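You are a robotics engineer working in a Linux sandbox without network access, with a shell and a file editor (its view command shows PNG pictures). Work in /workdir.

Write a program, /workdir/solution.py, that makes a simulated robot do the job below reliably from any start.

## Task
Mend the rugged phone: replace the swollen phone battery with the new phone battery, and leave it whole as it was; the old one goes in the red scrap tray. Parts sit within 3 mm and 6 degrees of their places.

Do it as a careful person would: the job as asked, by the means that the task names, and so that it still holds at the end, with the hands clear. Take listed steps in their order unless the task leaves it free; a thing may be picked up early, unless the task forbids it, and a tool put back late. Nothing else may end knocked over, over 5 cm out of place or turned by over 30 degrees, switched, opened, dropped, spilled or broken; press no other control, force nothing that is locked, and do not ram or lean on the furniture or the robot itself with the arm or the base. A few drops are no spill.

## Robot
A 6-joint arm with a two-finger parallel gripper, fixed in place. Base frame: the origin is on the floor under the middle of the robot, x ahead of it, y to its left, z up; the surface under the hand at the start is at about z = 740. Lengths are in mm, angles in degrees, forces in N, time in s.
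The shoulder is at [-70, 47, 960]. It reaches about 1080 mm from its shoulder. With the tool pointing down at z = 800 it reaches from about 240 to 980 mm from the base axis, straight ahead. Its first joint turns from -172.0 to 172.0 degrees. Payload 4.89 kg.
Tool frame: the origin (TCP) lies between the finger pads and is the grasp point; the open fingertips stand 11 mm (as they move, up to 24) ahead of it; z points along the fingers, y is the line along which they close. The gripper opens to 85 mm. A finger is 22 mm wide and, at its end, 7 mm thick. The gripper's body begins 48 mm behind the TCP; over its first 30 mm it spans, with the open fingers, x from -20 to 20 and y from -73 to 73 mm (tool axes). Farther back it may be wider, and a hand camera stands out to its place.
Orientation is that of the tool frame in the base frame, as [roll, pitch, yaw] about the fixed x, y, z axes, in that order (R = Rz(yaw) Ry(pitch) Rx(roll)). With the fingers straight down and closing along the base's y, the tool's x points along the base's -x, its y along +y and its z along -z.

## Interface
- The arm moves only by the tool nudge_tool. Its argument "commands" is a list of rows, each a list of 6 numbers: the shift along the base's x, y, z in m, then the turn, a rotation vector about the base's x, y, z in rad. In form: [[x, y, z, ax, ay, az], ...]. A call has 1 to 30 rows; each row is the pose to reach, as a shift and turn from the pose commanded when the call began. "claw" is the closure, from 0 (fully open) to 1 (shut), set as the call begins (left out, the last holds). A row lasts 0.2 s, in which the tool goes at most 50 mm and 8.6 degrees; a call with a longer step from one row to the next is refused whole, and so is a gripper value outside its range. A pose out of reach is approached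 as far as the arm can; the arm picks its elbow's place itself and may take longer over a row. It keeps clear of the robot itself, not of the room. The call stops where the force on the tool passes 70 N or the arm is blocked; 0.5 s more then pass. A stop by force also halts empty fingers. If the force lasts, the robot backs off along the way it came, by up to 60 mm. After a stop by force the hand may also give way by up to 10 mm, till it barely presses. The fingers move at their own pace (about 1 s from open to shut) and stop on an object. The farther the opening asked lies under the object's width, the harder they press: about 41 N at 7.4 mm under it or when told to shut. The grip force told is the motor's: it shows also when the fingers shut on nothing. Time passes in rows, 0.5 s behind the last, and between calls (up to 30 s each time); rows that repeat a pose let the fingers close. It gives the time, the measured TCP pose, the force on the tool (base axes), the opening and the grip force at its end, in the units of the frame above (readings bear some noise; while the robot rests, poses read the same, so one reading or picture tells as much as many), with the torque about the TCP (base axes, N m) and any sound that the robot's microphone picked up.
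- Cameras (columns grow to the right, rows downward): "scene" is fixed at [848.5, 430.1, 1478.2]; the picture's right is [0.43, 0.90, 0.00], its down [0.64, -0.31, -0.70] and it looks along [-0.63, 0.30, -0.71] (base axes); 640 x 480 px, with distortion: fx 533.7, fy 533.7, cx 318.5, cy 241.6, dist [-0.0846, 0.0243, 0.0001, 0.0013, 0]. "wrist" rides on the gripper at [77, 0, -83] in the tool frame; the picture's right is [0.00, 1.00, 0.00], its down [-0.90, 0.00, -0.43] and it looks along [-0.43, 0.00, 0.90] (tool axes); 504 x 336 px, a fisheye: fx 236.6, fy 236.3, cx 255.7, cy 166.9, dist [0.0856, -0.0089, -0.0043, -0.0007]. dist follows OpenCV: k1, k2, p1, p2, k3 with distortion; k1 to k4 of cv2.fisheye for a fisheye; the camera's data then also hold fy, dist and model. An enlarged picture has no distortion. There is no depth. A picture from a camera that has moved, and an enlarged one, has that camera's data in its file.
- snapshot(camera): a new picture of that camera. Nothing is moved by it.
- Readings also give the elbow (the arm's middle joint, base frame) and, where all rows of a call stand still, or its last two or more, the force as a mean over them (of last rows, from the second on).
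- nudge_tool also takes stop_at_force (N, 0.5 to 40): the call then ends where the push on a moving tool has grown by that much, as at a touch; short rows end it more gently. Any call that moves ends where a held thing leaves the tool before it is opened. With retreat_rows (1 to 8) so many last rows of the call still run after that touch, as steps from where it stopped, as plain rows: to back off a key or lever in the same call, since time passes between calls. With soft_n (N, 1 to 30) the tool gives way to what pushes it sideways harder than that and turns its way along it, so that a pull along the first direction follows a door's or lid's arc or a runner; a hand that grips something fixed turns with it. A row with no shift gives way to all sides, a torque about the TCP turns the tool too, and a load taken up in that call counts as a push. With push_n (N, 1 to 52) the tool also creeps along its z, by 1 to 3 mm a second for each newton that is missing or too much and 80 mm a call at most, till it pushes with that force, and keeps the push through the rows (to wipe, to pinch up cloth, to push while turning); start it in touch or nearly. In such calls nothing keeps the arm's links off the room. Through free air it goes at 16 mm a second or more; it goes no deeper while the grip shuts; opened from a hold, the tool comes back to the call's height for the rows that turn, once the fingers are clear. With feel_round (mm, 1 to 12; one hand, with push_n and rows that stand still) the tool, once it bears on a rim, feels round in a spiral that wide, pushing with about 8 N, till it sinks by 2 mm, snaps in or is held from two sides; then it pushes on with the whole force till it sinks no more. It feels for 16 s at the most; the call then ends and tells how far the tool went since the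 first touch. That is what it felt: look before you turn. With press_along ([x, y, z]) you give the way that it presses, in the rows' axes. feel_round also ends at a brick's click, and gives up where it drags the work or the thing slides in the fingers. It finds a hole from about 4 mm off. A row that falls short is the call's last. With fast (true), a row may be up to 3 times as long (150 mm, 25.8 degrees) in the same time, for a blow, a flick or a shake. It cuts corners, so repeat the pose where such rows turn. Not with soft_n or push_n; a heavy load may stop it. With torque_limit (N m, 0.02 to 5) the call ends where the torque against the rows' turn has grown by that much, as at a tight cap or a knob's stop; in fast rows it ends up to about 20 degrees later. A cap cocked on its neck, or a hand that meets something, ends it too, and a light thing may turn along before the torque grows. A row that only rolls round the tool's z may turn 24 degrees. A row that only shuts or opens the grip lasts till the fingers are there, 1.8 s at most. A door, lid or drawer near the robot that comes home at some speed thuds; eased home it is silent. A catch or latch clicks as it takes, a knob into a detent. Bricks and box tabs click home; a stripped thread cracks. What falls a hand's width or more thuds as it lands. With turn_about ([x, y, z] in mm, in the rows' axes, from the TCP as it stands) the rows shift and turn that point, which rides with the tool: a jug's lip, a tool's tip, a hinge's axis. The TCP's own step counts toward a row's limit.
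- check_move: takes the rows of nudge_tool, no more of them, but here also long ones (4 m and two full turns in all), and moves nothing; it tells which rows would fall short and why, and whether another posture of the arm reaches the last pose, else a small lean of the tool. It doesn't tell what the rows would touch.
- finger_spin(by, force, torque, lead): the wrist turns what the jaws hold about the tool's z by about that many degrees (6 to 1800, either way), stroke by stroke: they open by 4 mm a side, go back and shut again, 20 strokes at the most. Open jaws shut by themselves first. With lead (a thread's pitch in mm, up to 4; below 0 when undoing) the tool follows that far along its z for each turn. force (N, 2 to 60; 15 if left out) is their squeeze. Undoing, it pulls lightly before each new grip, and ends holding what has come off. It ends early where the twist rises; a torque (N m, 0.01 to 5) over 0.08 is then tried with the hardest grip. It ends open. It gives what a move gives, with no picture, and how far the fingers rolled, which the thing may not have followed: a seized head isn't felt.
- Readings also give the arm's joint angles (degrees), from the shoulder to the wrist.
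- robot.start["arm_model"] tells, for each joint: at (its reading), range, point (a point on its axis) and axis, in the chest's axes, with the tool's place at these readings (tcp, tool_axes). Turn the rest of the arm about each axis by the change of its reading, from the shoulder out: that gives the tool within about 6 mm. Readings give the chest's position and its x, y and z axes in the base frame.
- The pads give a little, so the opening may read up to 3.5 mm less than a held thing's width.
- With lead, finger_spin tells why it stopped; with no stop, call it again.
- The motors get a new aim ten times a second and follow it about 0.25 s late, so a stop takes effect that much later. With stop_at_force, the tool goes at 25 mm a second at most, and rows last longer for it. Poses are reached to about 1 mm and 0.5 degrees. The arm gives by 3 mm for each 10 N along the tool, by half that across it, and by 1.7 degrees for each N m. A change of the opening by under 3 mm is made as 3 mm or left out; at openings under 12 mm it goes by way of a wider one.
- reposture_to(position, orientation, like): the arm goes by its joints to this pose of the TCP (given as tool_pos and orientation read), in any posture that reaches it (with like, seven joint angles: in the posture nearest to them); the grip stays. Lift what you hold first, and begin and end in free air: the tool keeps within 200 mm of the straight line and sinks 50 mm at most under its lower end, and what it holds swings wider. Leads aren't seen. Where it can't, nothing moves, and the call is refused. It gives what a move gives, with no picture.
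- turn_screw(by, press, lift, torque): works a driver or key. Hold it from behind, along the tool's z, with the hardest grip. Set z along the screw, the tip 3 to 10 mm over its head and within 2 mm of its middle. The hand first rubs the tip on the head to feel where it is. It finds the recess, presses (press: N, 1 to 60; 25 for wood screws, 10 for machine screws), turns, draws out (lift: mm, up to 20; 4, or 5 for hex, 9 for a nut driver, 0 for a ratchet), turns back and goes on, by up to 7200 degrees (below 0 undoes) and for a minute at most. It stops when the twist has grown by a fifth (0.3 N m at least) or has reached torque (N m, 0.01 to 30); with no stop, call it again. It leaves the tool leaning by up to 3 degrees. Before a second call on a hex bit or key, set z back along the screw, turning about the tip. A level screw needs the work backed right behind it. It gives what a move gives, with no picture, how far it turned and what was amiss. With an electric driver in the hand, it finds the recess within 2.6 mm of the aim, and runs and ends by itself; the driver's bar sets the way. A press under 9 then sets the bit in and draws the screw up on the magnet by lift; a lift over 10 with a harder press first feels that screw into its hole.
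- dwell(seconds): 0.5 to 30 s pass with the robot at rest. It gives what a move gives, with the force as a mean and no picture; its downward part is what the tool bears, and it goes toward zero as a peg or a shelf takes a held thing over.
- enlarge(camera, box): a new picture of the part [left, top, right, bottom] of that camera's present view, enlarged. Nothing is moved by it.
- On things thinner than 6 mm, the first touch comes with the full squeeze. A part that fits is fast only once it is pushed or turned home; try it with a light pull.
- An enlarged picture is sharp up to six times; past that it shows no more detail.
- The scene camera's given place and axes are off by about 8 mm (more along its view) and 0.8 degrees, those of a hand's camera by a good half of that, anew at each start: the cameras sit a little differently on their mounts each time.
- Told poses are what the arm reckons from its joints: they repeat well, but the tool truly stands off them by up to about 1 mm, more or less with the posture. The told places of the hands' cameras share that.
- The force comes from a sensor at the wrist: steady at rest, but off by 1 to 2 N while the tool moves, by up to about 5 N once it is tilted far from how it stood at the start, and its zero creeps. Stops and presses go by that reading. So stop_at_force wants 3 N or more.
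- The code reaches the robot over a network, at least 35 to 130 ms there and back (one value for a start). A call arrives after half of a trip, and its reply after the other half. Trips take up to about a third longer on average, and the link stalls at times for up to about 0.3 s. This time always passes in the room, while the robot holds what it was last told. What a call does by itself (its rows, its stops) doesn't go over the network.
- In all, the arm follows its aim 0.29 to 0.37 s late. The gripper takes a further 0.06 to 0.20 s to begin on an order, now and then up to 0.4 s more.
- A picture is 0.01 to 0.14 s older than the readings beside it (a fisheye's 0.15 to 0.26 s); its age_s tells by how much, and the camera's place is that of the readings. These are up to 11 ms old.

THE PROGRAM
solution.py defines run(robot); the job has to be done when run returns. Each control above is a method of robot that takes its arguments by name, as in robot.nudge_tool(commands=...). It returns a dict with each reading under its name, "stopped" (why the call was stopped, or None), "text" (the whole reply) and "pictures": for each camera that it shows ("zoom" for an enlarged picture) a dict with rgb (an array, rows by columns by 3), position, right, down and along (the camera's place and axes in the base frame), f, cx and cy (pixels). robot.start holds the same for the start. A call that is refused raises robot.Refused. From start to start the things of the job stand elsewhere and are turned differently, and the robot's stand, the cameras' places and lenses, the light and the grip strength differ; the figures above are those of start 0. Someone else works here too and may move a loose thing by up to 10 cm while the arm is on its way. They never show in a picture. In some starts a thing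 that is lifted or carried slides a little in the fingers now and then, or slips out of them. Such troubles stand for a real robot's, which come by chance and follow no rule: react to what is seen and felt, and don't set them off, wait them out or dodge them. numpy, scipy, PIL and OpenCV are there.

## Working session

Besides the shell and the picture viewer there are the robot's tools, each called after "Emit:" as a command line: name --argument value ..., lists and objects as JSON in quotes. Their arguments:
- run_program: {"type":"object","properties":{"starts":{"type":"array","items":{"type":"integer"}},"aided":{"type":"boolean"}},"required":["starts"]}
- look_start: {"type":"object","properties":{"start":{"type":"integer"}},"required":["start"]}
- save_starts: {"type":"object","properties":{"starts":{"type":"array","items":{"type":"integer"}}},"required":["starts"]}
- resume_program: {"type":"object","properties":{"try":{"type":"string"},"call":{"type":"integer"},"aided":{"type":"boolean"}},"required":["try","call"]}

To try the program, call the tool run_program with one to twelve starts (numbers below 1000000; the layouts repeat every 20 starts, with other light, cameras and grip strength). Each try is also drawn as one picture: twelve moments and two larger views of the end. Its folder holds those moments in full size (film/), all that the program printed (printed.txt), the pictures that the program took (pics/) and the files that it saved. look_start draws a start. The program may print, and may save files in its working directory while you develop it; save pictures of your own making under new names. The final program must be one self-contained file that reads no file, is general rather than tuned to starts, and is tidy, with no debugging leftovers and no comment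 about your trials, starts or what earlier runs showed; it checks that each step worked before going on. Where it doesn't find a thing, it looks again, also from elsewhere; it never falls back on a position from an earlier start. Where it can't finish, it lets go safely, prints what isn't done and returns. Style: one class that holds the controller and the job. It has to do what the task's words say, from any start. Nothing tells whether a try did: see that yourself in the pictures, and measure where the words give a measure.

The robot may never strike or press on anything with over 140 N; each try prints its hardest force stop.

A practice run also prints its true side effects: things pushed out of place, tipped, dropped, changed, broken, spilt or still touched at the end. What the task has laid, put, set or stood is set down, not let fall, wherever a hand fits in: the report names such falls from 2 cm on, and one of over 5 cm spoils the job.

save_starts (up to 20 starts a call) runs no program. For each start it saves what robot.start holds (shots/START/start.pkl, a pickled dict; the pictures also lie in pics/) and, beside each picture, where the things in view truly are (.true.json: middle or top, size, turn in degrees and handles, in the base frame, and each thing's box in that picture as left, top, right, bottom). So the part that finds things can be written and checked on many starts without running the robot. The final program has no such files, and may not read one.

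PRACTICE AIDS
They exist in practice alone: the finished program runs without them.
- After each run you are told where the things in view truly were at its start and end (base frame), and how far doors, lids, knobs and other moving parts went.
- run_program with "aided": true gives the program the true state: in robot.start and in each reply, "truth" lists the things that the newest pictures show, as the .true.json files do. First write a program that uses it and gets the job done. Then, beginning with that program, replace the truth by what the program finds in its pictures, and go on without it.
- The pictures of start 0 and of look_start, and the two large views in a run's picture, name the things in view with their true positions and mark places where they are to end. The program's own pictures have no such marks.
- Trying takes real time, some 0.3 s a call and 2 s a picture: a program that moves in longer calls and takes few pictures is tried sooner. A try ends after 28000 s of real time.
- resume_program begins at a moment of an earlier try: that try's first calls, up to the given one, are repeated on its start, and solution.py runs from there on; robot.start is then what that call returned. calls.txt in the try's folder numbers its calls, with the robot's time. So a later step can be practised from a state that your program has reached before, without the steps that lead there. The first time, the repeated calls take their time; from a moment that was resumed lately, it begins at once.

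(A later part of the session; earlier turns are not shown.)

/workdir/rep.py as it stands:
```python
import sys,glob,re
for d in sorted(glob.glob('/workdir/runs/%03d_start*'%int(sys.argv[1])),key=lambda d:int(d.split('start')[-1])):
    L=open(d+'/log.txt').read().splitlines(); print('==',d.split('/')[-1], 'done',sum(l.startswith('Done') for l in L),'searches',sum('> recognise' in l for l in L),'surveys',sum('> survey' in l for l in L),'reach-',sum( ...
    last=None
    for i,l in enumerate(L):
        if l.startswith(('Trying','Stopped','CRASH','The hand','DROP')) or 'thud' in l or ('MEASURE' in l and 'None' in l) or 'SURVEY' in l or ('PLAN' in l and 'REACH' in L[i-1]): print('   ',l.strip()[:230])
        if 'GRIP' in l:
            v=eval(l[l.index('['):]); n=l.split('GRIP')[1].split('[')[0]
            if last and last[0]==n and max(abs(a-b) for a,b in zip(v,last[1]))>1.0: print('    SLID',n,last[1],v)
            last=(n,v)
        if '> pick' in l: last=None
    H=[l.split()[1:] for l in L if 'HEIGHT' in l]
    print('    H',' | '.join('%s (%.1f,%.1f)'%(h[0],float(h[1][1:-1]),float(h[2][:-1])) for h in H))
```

```bash
cd /workdir; cat src/vision.py src/vision2.py
```

```text
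import functools
import itertools
from types import SimpleNamespace

import cv2
import numpy as np
from scipy.spatial.transform import Rotation

# ---------------------------------------------------------------------------------------------
# Poses are 4 x 4 matrices; lengths are in mm and angles in degrees.
# ---------------------------------------------------------------------------------------------


def pose(position=(0, 0, 0), turn=(0, 0, 0)):
    """The pose with this position and rotation vector."""
    matrix = np.eye(4)
    matrix[:3, :3] = Rotation.from_rotvec(turn, degrees=True).as_matrix()
    matrix[:3, 3] = position
    return matrix


def level(x=0.0, y=0.0, z=0.0, yaw=0.0):
    return pose((x, y, z), (0, 0, yaw))


def turn_of(matrix):
    return Rotation.from_matrix(matrix[:3, :3]).as_rotvec(degrees=True)


def yaw_of(matrix):
    return np.degrees(np.arctan2(matrix[1, 0], matrix[0, 0]))


def tilt_of(matrix):
    return np.degrees(np.arccos(np.clip(matrix[2, 2], -1, 1)))


def between(first, second):
    """The second pose in the frame of the first."""
    return np.linalg.inv(first) @ second


def apply(matrix, points):
    return np.asarray(points, float) @ matrix[:3, :3].T + matrix[:3, 3]


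def wrap(angle):
    return (angle + 180) % 360 - 180


def unit(vectors):
    return vectors / np.maximum(np.linalg.norm(vectors, axis=-1, keepdims=True), 1e-9)


def swing(start, end):
    """The smallest turn that takes one direction into another."""
    axis = np.cross(start, end) + (1e-7, 0, 0)
    return pose(turn=unit(axis) * np.degrees(np.arctan2(np.linalg.norm(axis), np.dot(start, end))))


def grid(*axes):
    return np.stack(np.meshgrid(*axes), axis=-1).reshape(-1, len(axes)).astype(float)


# ---------------------------------------------------------------------------------------------
# Shapes. A block is (x0, x1, y0, y1, z0, z1). A table of edges has one row for each edge point:
# its place, the normal of its face, the outward direction in that face, the colour in which the
# inside exceeds the outside (zero for any contrast), and a radius if it shows only as a silhouette.
# ---------------------------------------------------------------------------------------------

UP = np.array([0.0, 0.0, 1.0])
WARM = np.array([0.707, 0.0, -0.707])
GREEN = np.array([-0.707, 0.707, 0.0])
LIGHT = np.full(3, 0.577)
ANY = np.zeros(3)


def line(start, end, z, colour, gap, radius=0.0):
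    """A straight edge whose inside is on the left."""
    start, end = np.array(start, float), np.array(end, float)
    count = max(2, round(np.linalg.norm(end - start) / gap))
    dx, dy = unit(end - start)
    return np.array([[*(start + (end - start) * (i + 0.5) / count), z, *UP, dy, -dx, 0, *colour, radius]
                     for i in range(count)])


def box(x0, x1, y0, y1, z, colour, gap, radius=0.0, corner=0.5, sides="SENW"):
    ends = {"S": ((x0 + corner, y0), (x1 - corner, y0)), "E": ((x1, y0 + corner), (x1, y1 - corner)),
            "N": ((x1 - corner, y1), (x0 + corner, y1)), "W": ((x0, y1 - corner), (x0, y0 + corner))}
    return np.vstack([line(*ends[side], z, colour, gap, radius) for side in sides])


def ring(x, y, r, z, colour, count, radius=0.0):
    angles = np.linspace(0, 2 * np.pi, count, endpoint=False)
    return np.array([[x + r * c, y + r * s, z, *UP, c, s, 0, *colour, radius]
                     for c, s in zip(np.cos(angles), np.sin(angles))])


def moved(edges, frame):
    turn = frame[:3, :3].T
    return np.column_stack([apply(frame, edges[:, :3]), edges[:, 3:6] @ turn, edges[:, 6:9] @ turn, edges[:, 9:]])


def silhouette(block, colour, gap, radius):
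    """The edges of all faces of a rounded block."""
    low, high = np.array(block[::2], float), np.array(block[1::2], float)
    tables = []
    for turn in ((0, 0, 0), (180, 0, 0), (90, 0, 0), (-90, 0, 0), (0, 90, 0), (0, -90, 0)):
        frame = pose((low + high) / 2, turn)
        a, b, c = np.abs(((high - low) / 2 - radius) @ frame[:3, :3])
        tables.append(moved(box(-a, a, -b, b, c, colour, gap, radius, sides="SN" * int(a > 1) + "EW" * int(b > 1)), frame))
    return np.vstack(tables)


def shape(*tables, blocks=()):
    """Edges, and the blocks that may hide them."""
    return SimpleNamespace(edges=np.vstack(tables), blocks=blocks)


def showing(model, eye):
    """The edge points of a shape that show from `eye`, their directions as seen from there, and their colours."""
    points, faces, normals, colours, radius = np.split(model.edges, [3, 6, 9, 12], axis=1)
    along, to_eye, rounded = np.cross(faces, normals), unit(eye - points), radius[:, 0] > 0
    outward = unit(np.cross(along, to_eye))
    points = points + radius * outward
    facing = (faces * to_eye).sum(1)
    keep = np.where(rounded, (facing > 0) & ((faces * outward).sum(1) > -0.05), facing > 0.25)
    start = points + 0.5 * np.where(rounded[:, None], outward, faces)
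    for block in model.blocks:
        ends = (np.reshape(block, (3, 2)) + [0.1, -0.1] - start[..., None]) / (to_eye[..., None] + 1e-9)
        keep &= np.maximum(ends.min(2).max(1), 0) > ends.max(2).min(1)
    return points[keep], along[keep], outward[keep], colours[keep]


#SHAPES

# ---------------------------------------------------------------------------------------------
# Vision. A view is an undistorted picture with the pose of its camera.
# ---------------------------------------------------------------------------------------------


def camera_pose(picture):
    matrix = pose(picture["position"])
    matrix[:3, :3] = Rotation.from_matrix(np.column_stack([picture[k] for k in ("right", "down", "along")])).as_matrix()
    return matrix


def project(view, points):
    local = (points - view.camera[:3, 3]) @ view.camera[:3, :3]
    return view.f * local[..., :2] / np.maximum(local[..., 2:], 1.0) + view.centre


def in_sight(view, points):
    """Which points lie inside the picture and aren't behind a finger."""
    pixels = project(view, points)
    seen = np.all((pixels > 2) & (pixels < np.array(view.rgb.shape[1::-1]) - 3), axis=-1)
    if view.tool is not None:
        to_tool, tip = np.linalg.inv(view.tool), fingertip(view.opening)
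        eye = apply(to_tool, view.camera[:3, 3])
        ray = apply(to_tool, points) - eye
        for face in (12.0, -12.0):
            share = (face - eye[0]) / np.minimum(ray[..., 0], -1e-6)
            y, z = np.abs(eye[1] + share * ray[..., 1]), eye[2] + share * ray[..., 2]
            finger = (y > view.opening / 2 + 0.8) & (y < view.opening / 2 + 12 + 1.3 * (tip - z))
            seen &= ~((share < 1) & (z < tip + 1) & (finger | (z < -45)))
    return seen


def sample(view, points, blur):
    """The colours at a 2-D array of points, smoothed over `blur` pixels."""
    pixels = project(view, points).astype(np.float32)
    image = cv2.GaussianBlur(view.rgb, (0, 0), max(blur, 0.4))
    return cv2.remap(image, pixels[..., 0], pixels[..., 1], cv2.INTER_LINEAR, borderMode=cv2.BORDER_REPLICATE)


def pixel_size(view, point):
    return float((point - view.camera[:3, 3]) @ view.camera[:3, 2]) / view.f


def plan(view, frame, half, cell):
    """The picture as seen from straight above the frame's xy plane, and where it is valid."""
    x, y = np.meshgrid(np.arange(-half[0], half[0] + cell / 2, cell), np.arange(-half[1], half[1] + cell / 2, cell))
    points = apply(frame, np.dstack([x, y, np.zeros_like(x)]))
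    return sample(view, points, 0.5 * cell / max(pixel_size(view, frame[:3, 3]), 0.01)), in_sight(view, points)


def edge_hits(view, model, place, reach):
    """Looks across each visible edge of a shape for the strongest fitting step in colour."""
    edges = showing(model, apply(np.linalg.inv(place), view.camera[:3, 3]))
    keep = in_sight(view, apply(place, edges[0]))
    if keep.sum() < 8:
        return None
    points, along, outward, colours = (column[keep] for column in edges)
    size = pixel_size(view, apply(place, points.mean(0)))
    step = max(reach / 10, 0.5 * size)
    count = max(4, round(reach / step))
    across = np.arange(-count - 3, count + 4) * step
    strip = points[:, None] + across[None, :, None] * outward[:, None]
    strip = np.concatenate([strip + shift * max(step, 1.5 * size) * along[:, None] for shift in (-1, 0, 1)])
    profile = sample(view, apply(place, strip), 0.8 * step / size).reshape(3, len(points), -1, 3).mean(0)
    drop = profile[:, :-4] - profile[:, 4:]
    strength = np.where(colours.any(1)[:, None], np.einsum("nsc,nc->ns", drop, colours), np.linalg.norm(drop, axis=2))
    offsets = across[3:-3]
    left, middle, right = strength[:, :-2], strength[:, 1:-1], strength[:, 2:]
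    peaks = middle * (middle >= left) * (middle >= right)
    best = (np.sqrt(np.maximum(peaks, 0)) * (1 - 0.4 * (offsets / offsets[-1]) ** 2)).argmax(1)
    left, middle, right, peaks = (a[np.arange(len(points)), best] for a in (left, middle, right, peaks))
    offset = offsets[best] + step * np.clip(0.5 * (left - right) / np.minimum(left - 2 * middle + right, -1e-6), -1, 1)
    tangent = project(view, apply(place, points + along)) - project(view, apply(place, points))
    return SimpleNamespace(view=view, points=points, normal=unit(tangent)[:, ::-1] * [1, -1], size=size,
                           pixels=project(view, apply(place, points + offset[:, None] * outward)),
                           weight=np.clip((peaks - 5) / 12, 0, 1), unseen=len(keep) - len(points))


def misses(sightings, place):
    """How far, in mm, a shape's edges lie from the steps that were found."""
    return np.concatenate([((project(s.view, apply(place, s.points)) - s.pixels) * s.normal).sum(1) * s.size
                           for s in sightings])


def robust_fit(errors, weight, start, spread, scale):
    """Gauss-Newton with Cauchy weights; `spread` tells how far each parameter may be from zero."""
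    values, pull = np.array(start, float), np.diag(np.asarray(spread, float) ** -2)
    for _ in range(4):
        error = errors(values)
        slope = np.column_stack([(errors(values + 0.01 * axis) - error) / 0.01 for axis in np.eye(len(values))])
        trust = weight / (1 + (error / scale) ** 2) ** 2 / (3 * scale) ** 2
        values -= np.linalg.solve(slope.T @ (slope * trust[:, None]) + pull, slope.T @ (trust * error) + pull @ values)
    return values


def fit(views, model, guess, spread, reach=3.0):
    """Fits a shape near `guess`. The score is the share of its visible edge points that the pictures confirm;
    it is never much better than that of the worst picture."""
    values = np.zeros(6)
    finest = max(0.45, 2.5 * pixel_size(views[0], guess[:3, 3]))
    for span in np.geomspace(max(reach, finest), finest, 5):
        sightings = [edge_hits(view, model, guess @ pose(values[:3], values[3:]), span) for view in views]
        sightings = [sighting for sighting in sightings if sighting]
        if not sightings:
            return SimpleNamespace(place=guess, score=0.0, count=0, sightings=[])
        weight = np.concatenate([sighting.weight for sighting in sightings])
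        values = robust_fit(lambda v: misses(sightings, guess @ pose(v[:3], v[3:])), weight, values, spread, 0.45 * span)
    place = guess @ pose(values[:3], values[3:])
    agreed = np.array([s.weight @ (np.abs(misses([s], place)) < 0.5 * finest) for s in sightings])
    seen = np.array([len(s.weight) for s in sightings])
    count = max(seen.sum(), (seen.sum() + sum(s.unseen for s in sightings)) / 2)
    return SimpleNamespace(place=place, score=min(agreed.sum() / count, (agreed / seen).min() + 0.12), count=count,
                           sightings=sightings)


def candidates(view, model, frame, half, cell, stances, count):
    """Where a shape's edges show best within `half` of a frame. Each stance is tried at all turns about the
    frame's z; its `count` best poses are returned, those that explain the most edge first."""
    outlines = []
    for stance in stances:
        points, along, _, colours = showing(model, apply(np.linalg.inv(stance), 1e3 * UP))
        points, along = apply(stance, points)[:, :2], along @ stance[:3, :3].T
        keep = []
        for index in np.flatnonzero(np.hypot(along[:, 0], along[:, 1]) > 0.3):
            if np.all(np.linalg.norm(points[keep] - points[index], axis=1) > 1.8 * cell):
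                keep.append(index)
        outlines.append((points[keep], np.degrees(np.arctan2(-along[keep, 0], along[keep, 1])), [*map(tuple, colours[keep])]))
    extent = max(np.linalg.norm(outline[0], axis=1).max() for outline in outlines)
    margin, width = int(extent / cell) + 2, 2 * int(half / cell) + 1
    image, valid = plan(view, frame, [(width // 2 + margin) * cell] * 2, cell)
    image = cv2.GaussianBlur(image, (0, 0), 0.9)
    valid = cv2.erode(valid.astype(np.float32), np.ones((3, 3)))
    gx, gy = (cv2.Sobel(image, cv2.CV_32F, *order) / 4 for order in ((1, 0), (0, 1)))

    @functools.cache
    def answer(colour, sector):
        c, s = np.float32(np.cos(sector * np.pi / 8)), np.float32(np.sin(sector * np.pi / 8))
        across, along = -(c * gx + s * gy), c * gy - s * gx
        across, along = (g @ np.float32(colour) if any(colour) else np.linalg.norm(g, axis=2) for g in (across, along))
        contrast = np.maximum(across - 1.5 * np.abs(along), 0)
        return cv2.dilate(np.uint16(100 * valid * contrast / (contrast + 8)), np.ones((2, 2)))

    found = []
    for stance, (points, headings, colours) in zip(stances, outlines):
        best, best_yaw = np.zeros((2, width, width), np.uint16)
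        for yaw in range(0, 360, min(10, int(np.degrees(2 * cell / extent)))):
            shifts = np.round(points @ level(yaw=yaw)[:2, :2].T / cell).astype(int) + margin
            sectors = np.round((headings + yaw) / 22.5).astype(int) % 16
            total = np.zeros_like(best)
            for (dx, dy), colour, sector in zip(shifts.tolist(), colours, sectors.tolist()):
                total += answer(colour, sector)[dy:dy + width, dx:dx + width]
            best_yaw[total > best] = yaw
            best = np.maximum(best, total)
        for _ in range(count):
            row, column = np.unravel_index(best.argmax(), best.shape)
            if best[row, column] > 15 * len(points):
                shift = level((column - width // 2) * cell, (row - width // 2) * cell, 0, float(best_yaw[row, column]))
                found.append((float(best[row, column]) - 35 * len(points), frame @ shift @ stance))
            cv2.circle(best, (int(column), int(row)), int(0.4 * extent / cell) + 1, 0, -1)
    return [place for _, place in sorted(found, key=lambda item: -item[0])]


def lettering_match(view, thing, place):
    """How well the lettering on a plate's nearer face agrees with the picture."""
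    face, cell, half = place @ level(z=thing.height), 0.15, (10.5, 4.5)
    if between(face, view.camera)[2, 3] < 0:
        face = face @ pose((0, 0, -1), (0, 180, 0))
    grey = plan(view, face, half, cell)[0].mean(2)
    ink = np.zeros_like(grey)
    cv2.polylines(ink, [np.int32(np.round((np.array(s) + half) / cell)) for s in thing.lettering], False, -1.0, 4)
    grey, ink = (cv2.GaussianBlur(a, (0, 0), 1.5) - cv2.GaussianBlur(a, (0, 0), 7) for a in (grey, ink))
    return float(cv2.matchTemplate(grey, ink[6:-6, 6:-6], cv2.TM_CCOEFF_NORMED).max())


def likeness(view, thing, place):
    """How well the lettering or the colour that marks a thing out shows where it should; 1 is enough."""
    if thing.lettering:
        return lettering_match(view, thing, place) / 0.55
    if thing.tint:
        points, colour = thing.tint
        return float(np.median(sample(view, apply(place, points[None]), 1)[0] @ colour) / 12)
    return 1.0


def identify(views, thing, model, guess, spread, reach=3.0):
    """Fits a thing near `guess` and tells it from look-alikes; its lettering shows which way round it lies."""
    found = fit(views, model, guess, spread, reach)
    ways = [found.place, found.place @ level(yaw=180)] if thing.lettering else [found.place]
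    matches = [max(likeness(view, thing, way) for view in views) for way in ways]
    if matches[-1] > matches[0]:
        found = fit(views, model, ways[-1], spread, 1.5)
    found.score *= np.clip(max(matches), 0, 1)
    return found


def level_fits(view, thing, frame, half):
    """The likely poses of a thing that lies about level within `half` of a frame, the best first."""
    cell, top = float(np.clip(thing.extent / 28, 0.8, 3)), np.median(thing.marks.edges[:, 2])
    places = candidates(view, thing.marks, frame @ level(z=top), half, cell, [level(z=-top)], 5)
    fits = [fit([view], thing.marks, place, ROUGHLY, 2.5 * cell) for place in places]
    return sorted((found for found in fits if found.score > 0.4), key=lambda found: -found.score)


def fallen_fits(views, thing, centre, half, room):
    """The poses, however turned, in which the views agree on a thing within `half` of a point, the best first.
    `room` tells how far points are from the thing's surroundings, on which it has to rest."""
    def evidence(found):
        return found.count * (found.score - 0.5)

    def landed(place, eye):
        steps = np.arange(-40, 40)[:, None] * unit(apply(place, thing.middle) - eye)
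        free = room(apply(place, outside) + steps[:, None]).min(1) > -1
        return pose(steps[free.argmin()]) @ place

    outside = thing.hull.edges[:, :3]
    index = np.arange(150) + 0.5
    heights, angles = 1 - index / 75, index * np.pi * (3 - np.sqrt(5))
    sides = np.column_stack([*(np.sqrt(1 - heights ** 2) * [np.cos(angles), np.sin(angles)]), heights])
    stances = [swing(side, UP) @ pose(-thing.middle) for side in sides if thing.shows(side[2])]
    cell = float(np.clip(thing.extent / 24, 0.8, 3))
    fits = []
    for view in views:
        eye = view.camera[:3, 3]
        frame = pose(centre) @ swing(UP, eye - centre)
        rough = []
        for place in candidates(view, thing.hull, frame, half, cell, stances, 2)[:24]:
            middle = apply(place, thing.middle)
            place = pose(middle) @ swing(eye - centre, eye - middle) @ pose(-middle) @ place
            rough.append(fit([view], thing.hull, landed(place, eye), ANYHOW, 2.5 * cell))
        for guess in sorted(rough, key=evidence)[-8:]:
            found = identify(views, thing, thing.hull, fit(views, thing.hull, guess.place, ANYHOW, 7).place, ANYHOW, 2)
            if -4 < room(apply(found.place, outside)).min() < 14:
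                fits.append(found)
    return sorted(fits, key=evidence, reverse=True)


def adjust(sightings, guess, height_spread):
    """The correction of the camera's mounting and the level pose of a shape that explain all its sightings."""
    def errors(values):
        for sighting in sightings:
            sighting.view.camera = sighting.view.told @ pose(values[:3], values[3:6])
        return misses(sightings, guess @ level(*values[6:]))

    values = np.zeros(10)
    for scale in (20, 5, 1, 0.4):
        values = robust_fit(errors, np.concatenate([sighting.weight for sighting in sightings]), values,
                            (10, 10, 10, 1, 1, 1, 30, 30, height_spread, 5), scale)
    if np.median(np.abs(errors(values))) > 0.4:
        raise Setback("the views of the phone don't agree")
    return pose(values[:3], values[3:6]), guess @ level(*values[6:])


def bare_table(view, frame, half, cell):
    """Which cells around the frame show nothing but the table top."""
    image, valid = plan(view, frame, half, cell)
    image = np.log(cv2.GaussianBlur(image, (0, 0), 0.8) + 10)
    light = image.mean(2)
    tint = image - light[..., None]
    off_colour = np.linalg.norm(tint - np.median(tint[valid], axis=0), axis=2) > 0.11
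    off_light = np.abs(light - np.median(light[valid])) > 0.55
    uneven = cv2.morphologyEx(light, cv2.MORPH_GRADIENT, np.ones((3, 3))) > 0.1
    return valid & ~(off_colour | off_light | uneven)
```

```bash
cd /workdir; python3 rep.py 19 | cut -c1-220; cat t15.py
```

```text
== 019_start0 done 10 searches 34 surveys 26 reach- 18 ['t1481']
    DROP connector shield [-25.88, -106.44, 19.1, 0.1, -0.0, -0.03]
    Trying again: the connector shield slipped out of the fingers.
    SURVEY connector shield None
    MEASURE connector shield None
    MEASURE connector shield None
    MEASURE connector shield None
    MEASURE connector shield None
    MEASURE connector shield None
    MEASURE connector shield None
    MEASURE connector shield None
    MEASURE connector shield None
    MEASURE connector shield None
    MEASURE connector shield None
    MEASURE connector shield None
    MEASURE connector shield None
    MEASURE connector shield None
    MEASURE connector shield None
    SURVEY connector shield [-23.03, -102.96, -19.74, -0.02, 47.89, 3.93]
    PLAN 1s connector shield axis 1 grasp [-12.85, -102.25, 2.5, -0.02, 36.67, 3.93] room 2.1 goal [-83.65, -122.0, 0.48, 0.0, -11.22, -0.0] part [-74.0, -122.0, -22.0, 0.0, 0.0, 0.0]
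    DROP battery connector [-24.71, -57.3, 18.9, 0.1, -0.0, -0.03]
    Trying again: the battery connector slipped out of the fingers.
    SURVEY battery connector [-3.95, 12.13, 16.73, 110.6, 20.7, -87.25]
    PLAN 2s battery connector axis 2 grasp [-15.91, 16.98, 37.52, -19.45, 8.65, 82.14] room 2.2 goal [-5.46, -96.94, 15.47, -19.45, 8.65, -1.49] part [-8.95, -109.37, -5.32, 110.6, 20.7, -170.87]
    Trying again: the fingers didn't close on the battery connector.
    SURVEY battery connector None
    MEASURE battery connector None
    MEASURE battery connector None
    MEASURE battery connector None
    MEASURE battery connector None
    MEASURE battery connector None
    MEASURE battery connector None
    MEASURE battery connector None
    MEASURE battery connector None
    MEASURE battery connector None
    MEASURE battery connector None
    MEASURE battery connector None
    MEASURE battery connector None
    MEASURE battery connector None
    MEASURE battery connector None
    SURVEY battery connector None
    SURVEY battery connector None
    SURVEY battery connector None
    SURVEY battery connector None
    SURVEY battery connector None
    SURVEY battery connector None
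    SURVEY battery connector None
    SURVEY battery connector None
    SURVEY battery connector None
    SURVEY battery connector None
    SURVEY battery connector None
    SURVEY battery connector None
    SURVEY battery connector [-25.25, -157.8, -15.44, -148.67, -88.92, -167.95]
    PLAN 1s battery connector axis 1 grasp [-37.6, -169.16, 7.1, -0.63, -27.5, 43.67] room 2.2 goal [-4.5, -108.0, 2.34, 0.0, 47.42, 0.0] part [-21.9, -108.0, -19.72, 0.0, -16.0, -0.0]
    SURVEY battery connector [-24.06, -107.04, -22.0, 0.0, 0.0, 0.27]
    Trying again: the swollen battery slipped out of the fingers.
    SURVEY swollen battery [39.36, 1.51, 1.75, 1.33, -4.16, -0.18]
    PLAN 1s swollen battery axis 0 grasp [38.01, 1.44, 20.28, -4.16, 0.0, 89.82] room 1.3 goal [224.81, 15.66, 0.58, 0.0, 1.33, 90.01] part [224.81, 15.3, -18.0, -0.0, 0.0, 0.01]
    SLID  new battery  [-0.12, 0.44, -23.43, -0.11, 0.14, -0.07] [-0.06, 0.42, -28.14, -0.11, 0.24, -0.07]
    DROP battery connector [-25.79, -66.3, 19.32, -0.0, -0.06, 0.26]
    Trying again: the battery connector slipped out of the fingers.
    SURVEY battery connector [-73.27, -71.36, -12.3, -179.07, -1.4, -163.41]
    PLAN 1s battery connector axis 0 grasp [-80.05, -73.51, 3.78, 1.4, 0.0, 106.59] room 1.5 goal [-15.5, -114.05, 3.77, 1.4, 0.0, 90.0] part [-8.39, -113.92, -12.31, -179.07, -1.4, 180.0]
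    Trying again: the fingers didn't close on the battery connector.
    SURVEY battery connector [-76.13, -72.08, -12.87, -179.68, -1.2, -163.7]
    PLAN 1s battery connector axis 0 grasp [-83.0, -74.13, 3.18, 1.2, 0.0, 106.3] room 1.0 goal [-15.57, -114.02, 3.63, 1.2, 0.0, 90.0] part [-8.4, -113.97, -12.43, -179.68, -1.2, 180.0]
    Trying again: the fingers didn't close on the battery connector.
    SURVEY battery connector [-78.82, -72.94, -12.37, -178.98, -1.37, -163.14]
    PLAN 1s battery connector axis 1 grasp [-82.85, -73.79, 7.61, -1.15, -27.5, 17.42] room -1.5 goal [8.48, -114.0, 2.73, 0.0, 45.13, 0.0] part [-9.37, -114.0, -7.16, 180.0, -74.0, -180.0]
    SURVEY battery connector [-8.93, -115.89, -15.41, -138.51, -87.27, 137.69]
    PLAN 1s battery connector axis 1 grasp [-29.42, -114.93, 5.04, 2.59, 45.8, -179.0] room 1.8 goal [-25.01, -114.0, 4.48, 0.0, -30.21, -0.0] part [-10.1, -114.0, -20.35, -0.0, -16.0, -180.0]
    SURVEY battery connector [-9.65, -113.89, -22.0, 0.0, 0.0, 178.55]
    DROP connector shield [-50.43, -66.96, 18.79, 0.0, -0.01, 0.35]
    Trying again: the connector shield slipped out of the fingers.
    SURVEY connector shield [-50.14, -67.3, -14.92, 14.07, 0.53, 1.99]
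    PLAN 2s connector shield axis 0 grasp [-49.49, -78.83, 12.79, 0.59, -27.5, 91.72] room 2.2 goal [10.0, -130.46, 7.68, 0.0, -13.43, 90.0] part [10.0, -126.0, -22.0, 0.0, 0.0, 0.0]
    DROP back cover [0.0, -189.38, 18.89, -0.1, -0.09, 5.19]
    Trying again: the back cover slipped out of the fingers.
    SURVEY back cover [0.21, -191.34, -22.0, 0.0, 0.0, 5.28]
    H -0.14 (-0.1,0.7) | 1.43 (0.1,0.1) | 0.77 (0.1,0.0) | 0.63 (0.1,0.2)
== 019_start3 done 2 searches 2 surveys 11 reach- 0 ['t586']
    DROP connector shield [-86.05, -88.92, 19.1, -0.0, 0.0, -0.05]
    Trying again: the connector shield slipped out of the fingers.
    SURVEY connector shield [-60.11, -82.76, -10.36, 179.45, -0.41, 173.22]
    PLAN 1s connector shield axis 0 grasp [-60.01, -82.66, 2.35, 0.41, 0.0, 83.22] room 0.5 goal [120.13, -119.95, 3.07, 0.41, 0.0, 90.0] part [120.04, -120.06, -9.64, 179.45, -0.41, 180.0]
    Trying again: the fingers didn't close on the connector shield.
    SURVEY connector shield [-69.86, -82.51, -9.96, 179.74, -0.09, 172.98]
    PLAN 1s connector shield axis 0 grasp [-69.83, -82.47, 2.75, 0.09, 0.0, 82.98] room 1.0 goal [-125.97, -119.98, 2.86, 0.09, 0.0, 90.0] part [-125.99, -120.03, -9.85, 179.74, -0.09, 180.0]
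    Trying again: the fingers didn't close on the connector shield.
    SURVEY connector shield [-67.3, -82.58, -9.4, 179.56, -0.42, 172.73]
    PLAN 1s connector shield axis 0 grasp [-67.19, -82.51, 3.31, 0.42, 0.0, 82.73] room 1.4 goal [-121.86, -119.96, 3.02, 0.42, 0.0, 90.0] part [-121.96, -120.05, -9.69, 179.56, -0.42, 180.0]
    Trying again: the fingers didn't close on the connector shield.
    SURVEY connector shield [-72.68, -82.06, -10.04, 179.64, -0.25, 173.39]
    PLAN 1s connector shield axis 0 grasp [-72.62, -82.0, 2.67, 0.25, 0.0, 83.39] room 0.9 goal [-127.92, -119.97, 2.94, 0.25, 0.0, 90.0] part [-127.97, -120.04, -9.77, 179.64, -0.25, 180.0]
    Trying again: the fingers didn't close on the connector shield.
    SURVEY connector shield [-70.7, -82.17, -9.54, 179.75, -0.52, 173.27]
    PLAN 1s connector shield axis 0 grasp [-70.58, -82.13, 3.17, 0.52, -0.0, 83.27] room 1.2 goal [-125.83, -119.98, 2.95, 0.52, 0.0, 90.0] part [-125.95, -120.03, -9.76, 179.75, -0.52, -180.0]
    Trying again: the fingers didn't close on the connector shield.
    SURVEY connector shield [-73.63, -82.28, -9.38, 179.88, -0.44, 172.89]
    PLAN 1s connector shield axis 0 grasp [-73.53, -82.26, 3.33, 0.44, 0.0, 82.89] room 1.4 goal [-129.86, -119.99, 2.87, 0.44, -0.0, 90.0] part [-129.95, -120.01, -9.84, 179.88, -0.44, 180.0]
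    Trying again: the fingers didn't close on the connector shield.
    SURVEY connector shield [-73.55, -82.37, -9.32, 179.66, -0.73, 172.96]
    PLAN 1s connector shield axis 0 grasp [-73.39, -82.32, 3.38, 0.73, 0.0, 82.96] room 1.4 goal [-127.76, -121.97, 3.04, 0.73, 0.0, 90.0] part [-127.92, -122.04, -9.67, 179.66, -0.73, 180.0]
    Trying again: the fingers didn't close on the connector shield.
    SURVEY connector shield [-78.3, -82.25, -9.52, 179.63, -0.51, 173.09]
    PLAN 1s connector shield axis 0 grasp [-78.15, -82.02, 3.53, 0.51, -9.17, 83.0] room 0.2 goal [118.17, -119.8, 3.37, 0.51, -9.17, 89.96] part [118.05, -120.04, -9.67, 179.63, -0.51, -179.96]
    Trying again: the fingers didn't close on the connector shield.
    SURVEY connector shield [-80.3, -82.27, -9.86, 179.57, -0.33, 175.55]
    PLAN 1s connector shield axis 0 grasp [-80.22, -82.19, 2.85, 0.33, 0.0, 85.55] room 1.0 goal [110.11, -119.96, 3.0, 0.33, 0.0, 90.0] part [110.03, -120.05, -9.71, 179.57, -0.33, 180.0]
    Trying again: the fingers didn't close on the connector shield.
    SURVEY connector shield [-85.52, -81.71, -10.21, 179.8, -0.2, 176.12]
    PLAN 1s connector shield axis 0 grasp [-85.47, -81.68, 2.5, 0.2, 0.0, 86.12] room 0.7 goal [118.07, -119.98, 2.86, 0.2, 0.0, 90.0] part [118.02, -120.02, -9.85, 179.8, -0.2, 180.0]
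    Trying again: the fingers didn't close on the connector shield.
    SURVEY connector shield [-92.26, -82.2, -9.78, 179.81, -0.22, 177.26]
    PLAN 1s connector shield axis 0 grasp [-92.21, -82.16, 2.93, 0.22, 0.0, 87.26] room 1.1 goal [120.07, -119.98, 2.85, 0.22, 0.0, 90.0] part [120.02, -120.02, -9.86, 179.81, -0.22, 180.0]
    Trying again: the fingers didn't close on the connector shield.
    Stopped: a step kept failing. Not done: take off the connector shield; unplug the battery connector; put the swollen battery in the scrap tray; put in the new battery; plug in the battery connector; fit the connector
    H 
== 019_start4 done 10 searches 21 surveys 9 reach- 2 ['t948']
    DROP battery connector [-9.76, -38.77, 19.1, 0.2, -0.0, -0.07]
    Trying again: the battery connector slipped out of the fingers.
    SURVEY battery connector [-34.33, -26.69, 10.62, 166.2, -2.3, 94.94]
    PLAN 1s battery connector axis 1 grasp [-39.47, -18.85, 29.08, -13.79, 0.0, 94.37] room 1.0 goal [32.52, -110.41, 7.96, -13.79, -0.0, 0.0] part [24.31, -114.94, -10.49, 166.2, -2.3, 0.56]
    SURVEY battery connector [25.23, -117.21, -13.73, 179.68, -3.23, 0.14]
    PLAN 1s battery connector axis 1 grasp [37.15, -117.09, 3.74, -0.46, 45.83, -0.21] room 1.0 goal [12.8, -116.0, 4.4, 0.0, -24.94, -0.0] part [25.37, -116.0, -12.61, -180.0, -74.0, -0.0]
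    SURVEY battery connector [23.3, -116.42, -17.0, 37.83, -89.24, 139.19]
    PLAN 1s battery connector axis 1 grasp [43.35, -117.3, 3.37, -0.81, 55.0, -3.64] room 2.2 goal [24.11, -116.0, 4.71, 0.0, -18.4, -0.0] part [37.9, -116.0, -20.35, -0.0, -16.0, -180.0]
    SURVEY battery connector [37.38, -116.03, -22.0, 0.0, 0.0, -179.33]
    DROP new battery [-2.96, 10.88, 18.48, 0.1, 0.04, -15.72]
    Trying again: the new battery slipped out of the fingers.
    SURVEY new battery [0.77, 8.23, 2.16, 2.15, 2.77, -8.02]
    PLAN 1s new battery axis 0 grasp [1.58, 8.0, 19.22, 2.77, 0.0, 81.98] room 1.4 goal [-108.0, -115.47, -4.93, 0.0, 2.15, 90.0] part [-108.0, -116.0, -22.0, -0.0, 0.0, -0.0]
    DROP battery connector [-7.49, -35.08, 19.41, 0.3, -0.05, 54.96]
    Trying again: the battery connector slipped out of the fingers.
    SURVEY battery connector [-0.65, -33.06, 3.68, 3.84, -1.97, 56.66]
    PLAN 2s battery connector axis 1 grasp [0.96, -34.32, 34.11, 3.84, 0.0, 56.8] room 1.9 goal [25.38, -116.0, 8.48, 0.0, 1.97, 0.0] part [24.5, -116.0, -22.0, 0.0, 0.0, -0.0]
    Trying again: the fingers didn't close on the battery connector.
    MEASURE battery connector None
    MEASURE battery connector None
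    SURVEY battery connector [-8.74, -32.92, 3.2, 2.24, -4.93, 47.87]
    PLAN 1s battery connector axis 1 grasp [-13.58, -39.9, 30.67, 2.23, -0.0, 48.07] room 2.2 goal [18.46, -116.0, 6.1, 0.0, 4.93, 0.0] part [24.5, -116.0, -22.0, 0.0, 0.0, -0.0]
    DROP connector shield [-22.55, -12.58, 18.47, -0.2, 0.1, 0.17]
    Trying again: the connector shield slipped out of the fingers.
    SURVEY connector shield None
    MEASURE connector shield None
    MEASURE connector shield None
    MEASURE connector shield None
    MEASURE connector shield None
    MEASURE connector shield None
    MEASURE connector shield None
    MEASURE connector shield None
    MEASURE connector shield None
    MEASURE connector shield None
    MEASURE connector shield None
    MEASURE connector shield None
    MEASURE connector shield None
    MEASURE connector shield None
    MEASURE connector shield None
    SURVEY connector shield [-13.91, -13.75, 7.04, 8.47, 2.85, -12.52]
    PLAN 2s connector shield axis 1 grasp [-19.07, -15.88, 28.8, 8.57, -9.07, -14.3] room 2.1 goal [-31.65, -120.0, -0.26, 0.0, -12.05, -0.0] part [-26.0, -120.0, -22.0, 0.0, 0.0, 0.0]
    H -0.09 (0.2,0.1) | 1.38 (0.1,0.1) | 1.44 (-0.4,0.2) | 0.90 (-0.2,0.2)
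== 019_start5 done 10 searches 6 surveys 8 reach- 0 ['t824']
    DROP connector shield [-23.66, -66.77, 18.6, -0.0, 0.0, -0.06]
    Trying again: the connector shield slipped out of the fingers.
    SURVEY connector shield [-27.26, -42.02, -8.42, 27.04, -7.11, 28.46]
    PLAN 1s connector shield axis 1 grasp [-23.91, -53.85, 14.93, 26.81, 0.0, 32.08] room 1.6 goal [-71.79, -128.0, 4.39, 0.0, 7.97, 0.0] part [-72.0, -128.0, -22.0, 0.0, 0.0, -0.0]
    DROP battery connector [-21.79, -99.91, 19.3, -0.2, -0.1, 0.01]
    Trying again: the battery connector slipped out of the fingers.
    SURVEY battery connector [-27.39, -132.56, -22.0, 0.0, 0.0, 137.82]
    DROP new battery [-152.72, -32.86, 18.96, 0.19, -0.3, -30.12]
    Trying again: the new battery slipped out of the fingers.
    SURVEY new battery [-157.57, -34.62, -22.0, 0.0, 0.0, -32.38]
    DROP battery connector [-28.42, -95.3, 19.01, 0.1, 0.16, 99.41]
    Trying again: the battery connector slipped out of the fingers.
    SURVEY battery connector [3.52, -171.43, -12.88, -179.58, -2.32, 57.96]
    PLAN 1s battery connector axis 1 grasp [9.9, -161.46, 4.59, 0.6, 45.83, 58.41] room 1.8 goal [4.51, -102.0, 4.39, 0.0, -25.85, -0.0] part [17.37, -102.0, -12.34, -180.0, -74.0, -0.0]
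    SURVEY battery connector [14.88, -101.91, -16.51, 132.51, -89.01, 46.28]
    PLAN 2s battery connector axis 1 grasp [35.39, -102.07, 4.07, -1.05, 45.83, -1.96] room 1.2 goal [15.47, -102.0, 4.87, 0.0, -28.84, -0.0] part [29.9, -102.0, -20.35, -0.0, -16.0, -180.0]
    SURVEY battery connector [30.82, -101.94, -22.0, 0.0, 0.0, -179.57]
    DROP connector shield [-46.62, -63.96, 18.98, 0.01, 0.04, 0.14]
    Trying again: the connector shield slipped out of the fingers.
    SURVEY connector shield [-54.81, -58.01, -7.72, 26.62, -14.25, 26.98]
    PLAN 1s connector shield axis 1 grasp [-49.08, -68.21, 16.47, 26.03, 8.25, 38.02] room 2.1 goal [20.41, -122.0, 4.1, 0.0, 25.02, 0.0] part [14.0, -122.0, -22.0, 0.0, 0.0, -0.0]
    DROP back cover [-0.46, -58.48, 18.95, -0.0, 0.12, -0.01]
    Trying again: the back cover slipped out of the fingers.
    SURVEY back cover [4.38, -55.76, -4.82, 29.67, 0.05, -2.19]
    PLAN 2s back cover axis 1 grasp [3.62, -75.85, 30.47, 29.67, 0.0, -2.21] room 1.5 goal [-0.02, -236.0, 18.61, 0.0, -0.05, -0.0] part [0.0, -236.0, -22.0, 0.0, 0.0, 0.0]
    H -0.03 (0.0,-0.1) | 0.64 (-0.2,-0.1) | 0.70 (0.4,-0.0) | 0.63 (0.2,0.1)
== 019_start6 done 10 searches 6 surveys 6 reach- 3 ['t775']
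    DROP connector shield [-22.05, -39.81, 19.6, 0.1, -0.0, -0.07]
    Trying again: the connector shield slipped out of the fingers.
    SURVEY connector shield [-6.48, -44.49, -6.16, 34.57, -1.44, 13.1]
    PLAN 1s connector shield axis 0 grasp [-2.89, -62.76, 19.51, -1.8, -36.65, 104.17] room 1.7 goal [-60.0, -128.76, 9.7, 0.0, -2.1, 90.0] part [-60.0, -128.0, -22.0, -0.0, 0.0, 0.0]
    DROP battery connector [-9.93, -99.94, 19.3, 0.1, 0.0, 0.07]
    Trying again: the battery connector slipped out of the fingers.
    SURVEY battery connector [-46.57, -94.1, -21.0, 0.04, -15.34, -117.5]
    PLAN 1s battery connector axis 1 grasp [-44.32, -89.74, 6.03, -0.04, 9.17, 62.51] room 2.2 goal [13.08, -116.0, 5.37, 0.0, -6.18, -0.0] part [15.5, -116.0, -22.0, -0.0, 0.0, -180.0]
    DROP battery connector [-14.57, -35.6, 19.22, -0.0, 0.12, 55.1]
    Trying again: the battery connector slipped out of the fingers.
    SURVEY battery connector [-45.43, -77.78, -12.92, 179.67, -1.24, -90.07]
    PLAN 2s battery connector axis 1 grasp [-45.34, -89.53, 4.55, -0.48, 45.83, -90.42] room 1.8 goal [-19.83, -130.0, 4.38, 0.0, -26.93, -0.0] part [-6.63, -130.0, -12.02, -180.0, -74.0, -0.0]
    SURVEY battery connector [-8.26, -129.47, -16.55, 163.27, -88.87, 16.68]
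    PLAN 2s battery connector axis 1 grasp [10.58, -129.38, 2.82, -0.57, 55.0, -0.5] room 1.9 goal [-7.96, -130.0, 4.32, 0.0, -20.08, -0.0] part [5.9, -130.0, -18.87, -0.0, -16.0, -180.0]
    SURVEY battery connector [5.63, -130.49, -22.0, 0.0, 0.0, 179.8]
    DROP connector shield [-52.35, -102.79, 18.68, 0.01, 0.04, -0.77]
    Trying again: the connector shield slipped out of the fingers.
    MEASURE connector shield None
    SURVEY connector shield [-54.31, -99.47, -22.51, -0.06, 1.01, -42.87]
    PLAN 1s connector shield axis 1 grasp [-56.04, -97.83, -0.39, -0.06, -0.0, -42.87] room 2.0 goal [15.23, -122.0, 0.07, 0.0, -1.01, -0.0] part [18.0, -122.0, -22.0, 0.0, 0.0, 0.0]
    H -0.01 (0.1,0.2) | 1.32 (0.0,0.3) | 1.27 (-0.3,-0.1) | 1.03 (0.2,-0.5)
== 019_start7 done 10 searches 6 surveys 9 reach- 2 ['t831']
    DROP connector shield [-5.49, -39.42, 19.5, -0.0, 0.0, -0.18]
    Trying again: the connector shield slipped out of the fingers.
    SURVEY connector shield [16.77, -88.83, -9.68, 179.86, -0.16, 47.06]
    PLAN 1s connector shield axis 1 grasp [15.06, -90.63, -0.11, -0.14, -0.0, 47.06] room 2.1 goal [-112.5, -127.96, -0.33, -0.14, -0.0, 0.0] part [-110.02, -127.99, -9.9, 179.86, -0.16, 0.0]
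    Trying again: the fingers didn't close on the connector shield.
    SURVEY connector shield [-51.83, -134.4, -9.41, -179.83, -0.56, 46.62]
    PLAN 1s connector shield axis 1 grasp [-45.61, -127.87, 1.35, 0.3, 55.0, 46.87] room 2.1 goal [-134.35, -120.0, 0.78, 0.0, -32.47, -0.0] part [-124.0, -120.0, -8.7, -180.0, -88.04, -0.0]
    SURVEY connector shield [-129.24, -120.32, -10.72, -5.94, -82.62, -174.05]
    PLAN 1s connector shield axis 1 grasp [-110.69, -120.45, 0.48, 1.33, 54.99, 1.15] room 1.7 goal [-124.73, -120.0, 0.24, 0.0, -19.66, -0.0] part [-118.84, -120.0, -20.61, -0.0, -8.0, -180.0]
    SURVEY connector shield [-116.27, -119.85, -22.0, 0.0, 0.0, 179.72]
    DROP battery connector [-31.96, -86.98, 19.0, 0.0, 0.0, -0.05]
    Trying again: the battery connector slipped out of the fingers.
    SURVEY battery connector [-59.0, -89.06, -22.0, 0.0, 0.0, 2.44]
    DROP battery connector [-40.73, -38.08, 19.02, 0.3, 0.03, 0.96]
    Trying again: the battery connector slipped out of the fingers.
    SURVEY battery connector [-35.64, -74.62, -12.61, 179.32, -1.44, -29.59]
    PLAN 1s battery connector axis 1 grasp [-25.19, -80.32, 5.01, 0.76, -27.5, 150.04] room 0.4 goal [-4.12, -132.0, 2.99, 0.0, 45.06, 0.0] part [-17.37, -132.0, -13.64, 180.0, -74.0, -180.0]
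    SURVEY battery connector [-14.42, -132.67, -15.91, -165.57, -88.55, 165.8]
    PLAN 3s battery connector axis 1 grasp [-31.43, -132.6, 6.81, -0.45, -36.67, 0.5] room 2.2 goal [-12.2, -132.0, 3.6, 0.0, 38.73, 0.0] part [-29.9, -132.0, -18.59, 0.0, -16.0, -0.0]
    SURVEY battery connector [-31.02, -131.49, -22.0, 0.0, 0.0, -0.26]
    DROP back cover [5.7, -133.67, 19.27, -0.1, 0.04, 0.07]
    Trying again: the back cover slipped out of the fingers.
    SURVEY back cover [5.17, -138.3, -22.0, 0.0, 0.0, 1.16]
    H -0.23 (0.4,0.1) | 1.08 (0.0,0.1) | 0.85 (0.5,0.1) | 1.24 (0.2,-0.1)
import os; os.environ['JOB']='1'
from vt import *
def P(v): T=pose(v[:3]); T[:3,:3]=Rotation.from_euler('xyz',v[3:],degrees=True).as_matrix(); return T
j=object.__new__(PhoneRepair); j.table=740; j.phone=level(300,650,762,0); j.bench=j.phone@level(z=-22); j.seats={}; j.setbacks=0; j.random=np.random.default_rng(0)
j.reading={'tool_pos':[300,650,900],'orientation':[180,0,180],'joint angles':[50]}; j.can_reach=lambda t:True
cases=[(SHIELD,v) for v in ([-70,-38.25,-6.9,30.82,-6.45,14.13],[-21.94,-72.73,-9.83,179.53,-0.31,75.24],[-57.75,-47.05,-8.09,28.85,20.86,-15.11],[-185.34,-98.18,-9.08,179.75,0.37,-125.95],[-87.77,-79.35,-3.06,167.23,-0.69,177.55],[-40.59,-66.58,-2.33,46.72,-50.82,-62.07],[-159.37,-89.11,-12.2,0,-74,-14.9],[-25,-115,-10,180,0,0])]
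cases+=[(PLUG,v) for v in ([194.63,-102.28,-12.5,179.73,-1.34,-104.11],[41.6,-67.18,-22,0,0,-27.32],[32.16,-78.82,-13,90.28,-0.46,123.61],[48.11,-63.08,-16.06,179.39,-87.96,7.23],[19.65,-34.46,2.15,-13.42,-0.69,4.32],[32.03,-74.65,-12.48,-178.69,-1.6,-149.34],[-3.16,-69.36,-12.8,90.61,-0.07,-161.45],[-25,-115,-16,0,-90,0],[-25,-115,-16,0,-90,90],[-25,-115,-12.4,180,0,0],[20,5,9.6,180,0,30],[20,5,9,90,0,30])]
cases+=[(NEW_BATTERY,v) for v in ([26.2,68.94,-8.12,2.56,20.79,97.76],[31.14,71.37,-15.41,-17.05,0.02,1.93],[33.61,36.34,2.93,-3.85,1.24,15.35],[-6.65,90.21,-22,0,0,-13.03],[141.28,10.52,0.97,3.75,4.31,22.29],[178.15,7.02,-7.09,-2.17,18.08,-0.35],[-12.66,14.27,2.78,3.38,0.04,-11.24])]
cases+=[(COVER,v) for v in ([-130.48,31.,-8.3,-23.31,0.19,25.46],[-171.09,48.02,-9.87,-20.27,0.23,6.67],[-49,20,8,3,4,2])]
for part,v in cases:
    T=j.phone@P(v); j.places={JIG.name:j.bench,TRAY.name:j.bench@level(225,15),COVER.name:j.bench@level(0,-235),part.name:T}
    t=time.time()
    try:
        g,goal=j.plan_transfer(part,T,j.bench@level(*part.parking))
        tool=T@np.linalg.inv(g.in_hand); x,_,z=apply(g.in_hand,g.hold.patch).T
        print('%-9s'%part.name[:9],np.round(v).astype(int),'%.1fs'%(time.time()-t),'ax',g.hold.axis,'cov %.2f'%np.mean((abs(x)<11.01)&(z<fingertip(g.hold.width)+.01)),'room %.1f'%j.room(apply(tool,finger_points(g.hold.width))).min(),'grasp',p6(between(j.phone,tool@FINGERS_DOWN))[3:].round(),'goal',p6(between(j.phone,goal@FINGERS_DOWN))[3:].round(),'up',(goal@g.in_hand)[2,:3],'fall %.1f'%(lowest(goal@g.in_hand,part.corners)-740))
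    except Setback as e: print(part.name,v,e)
```

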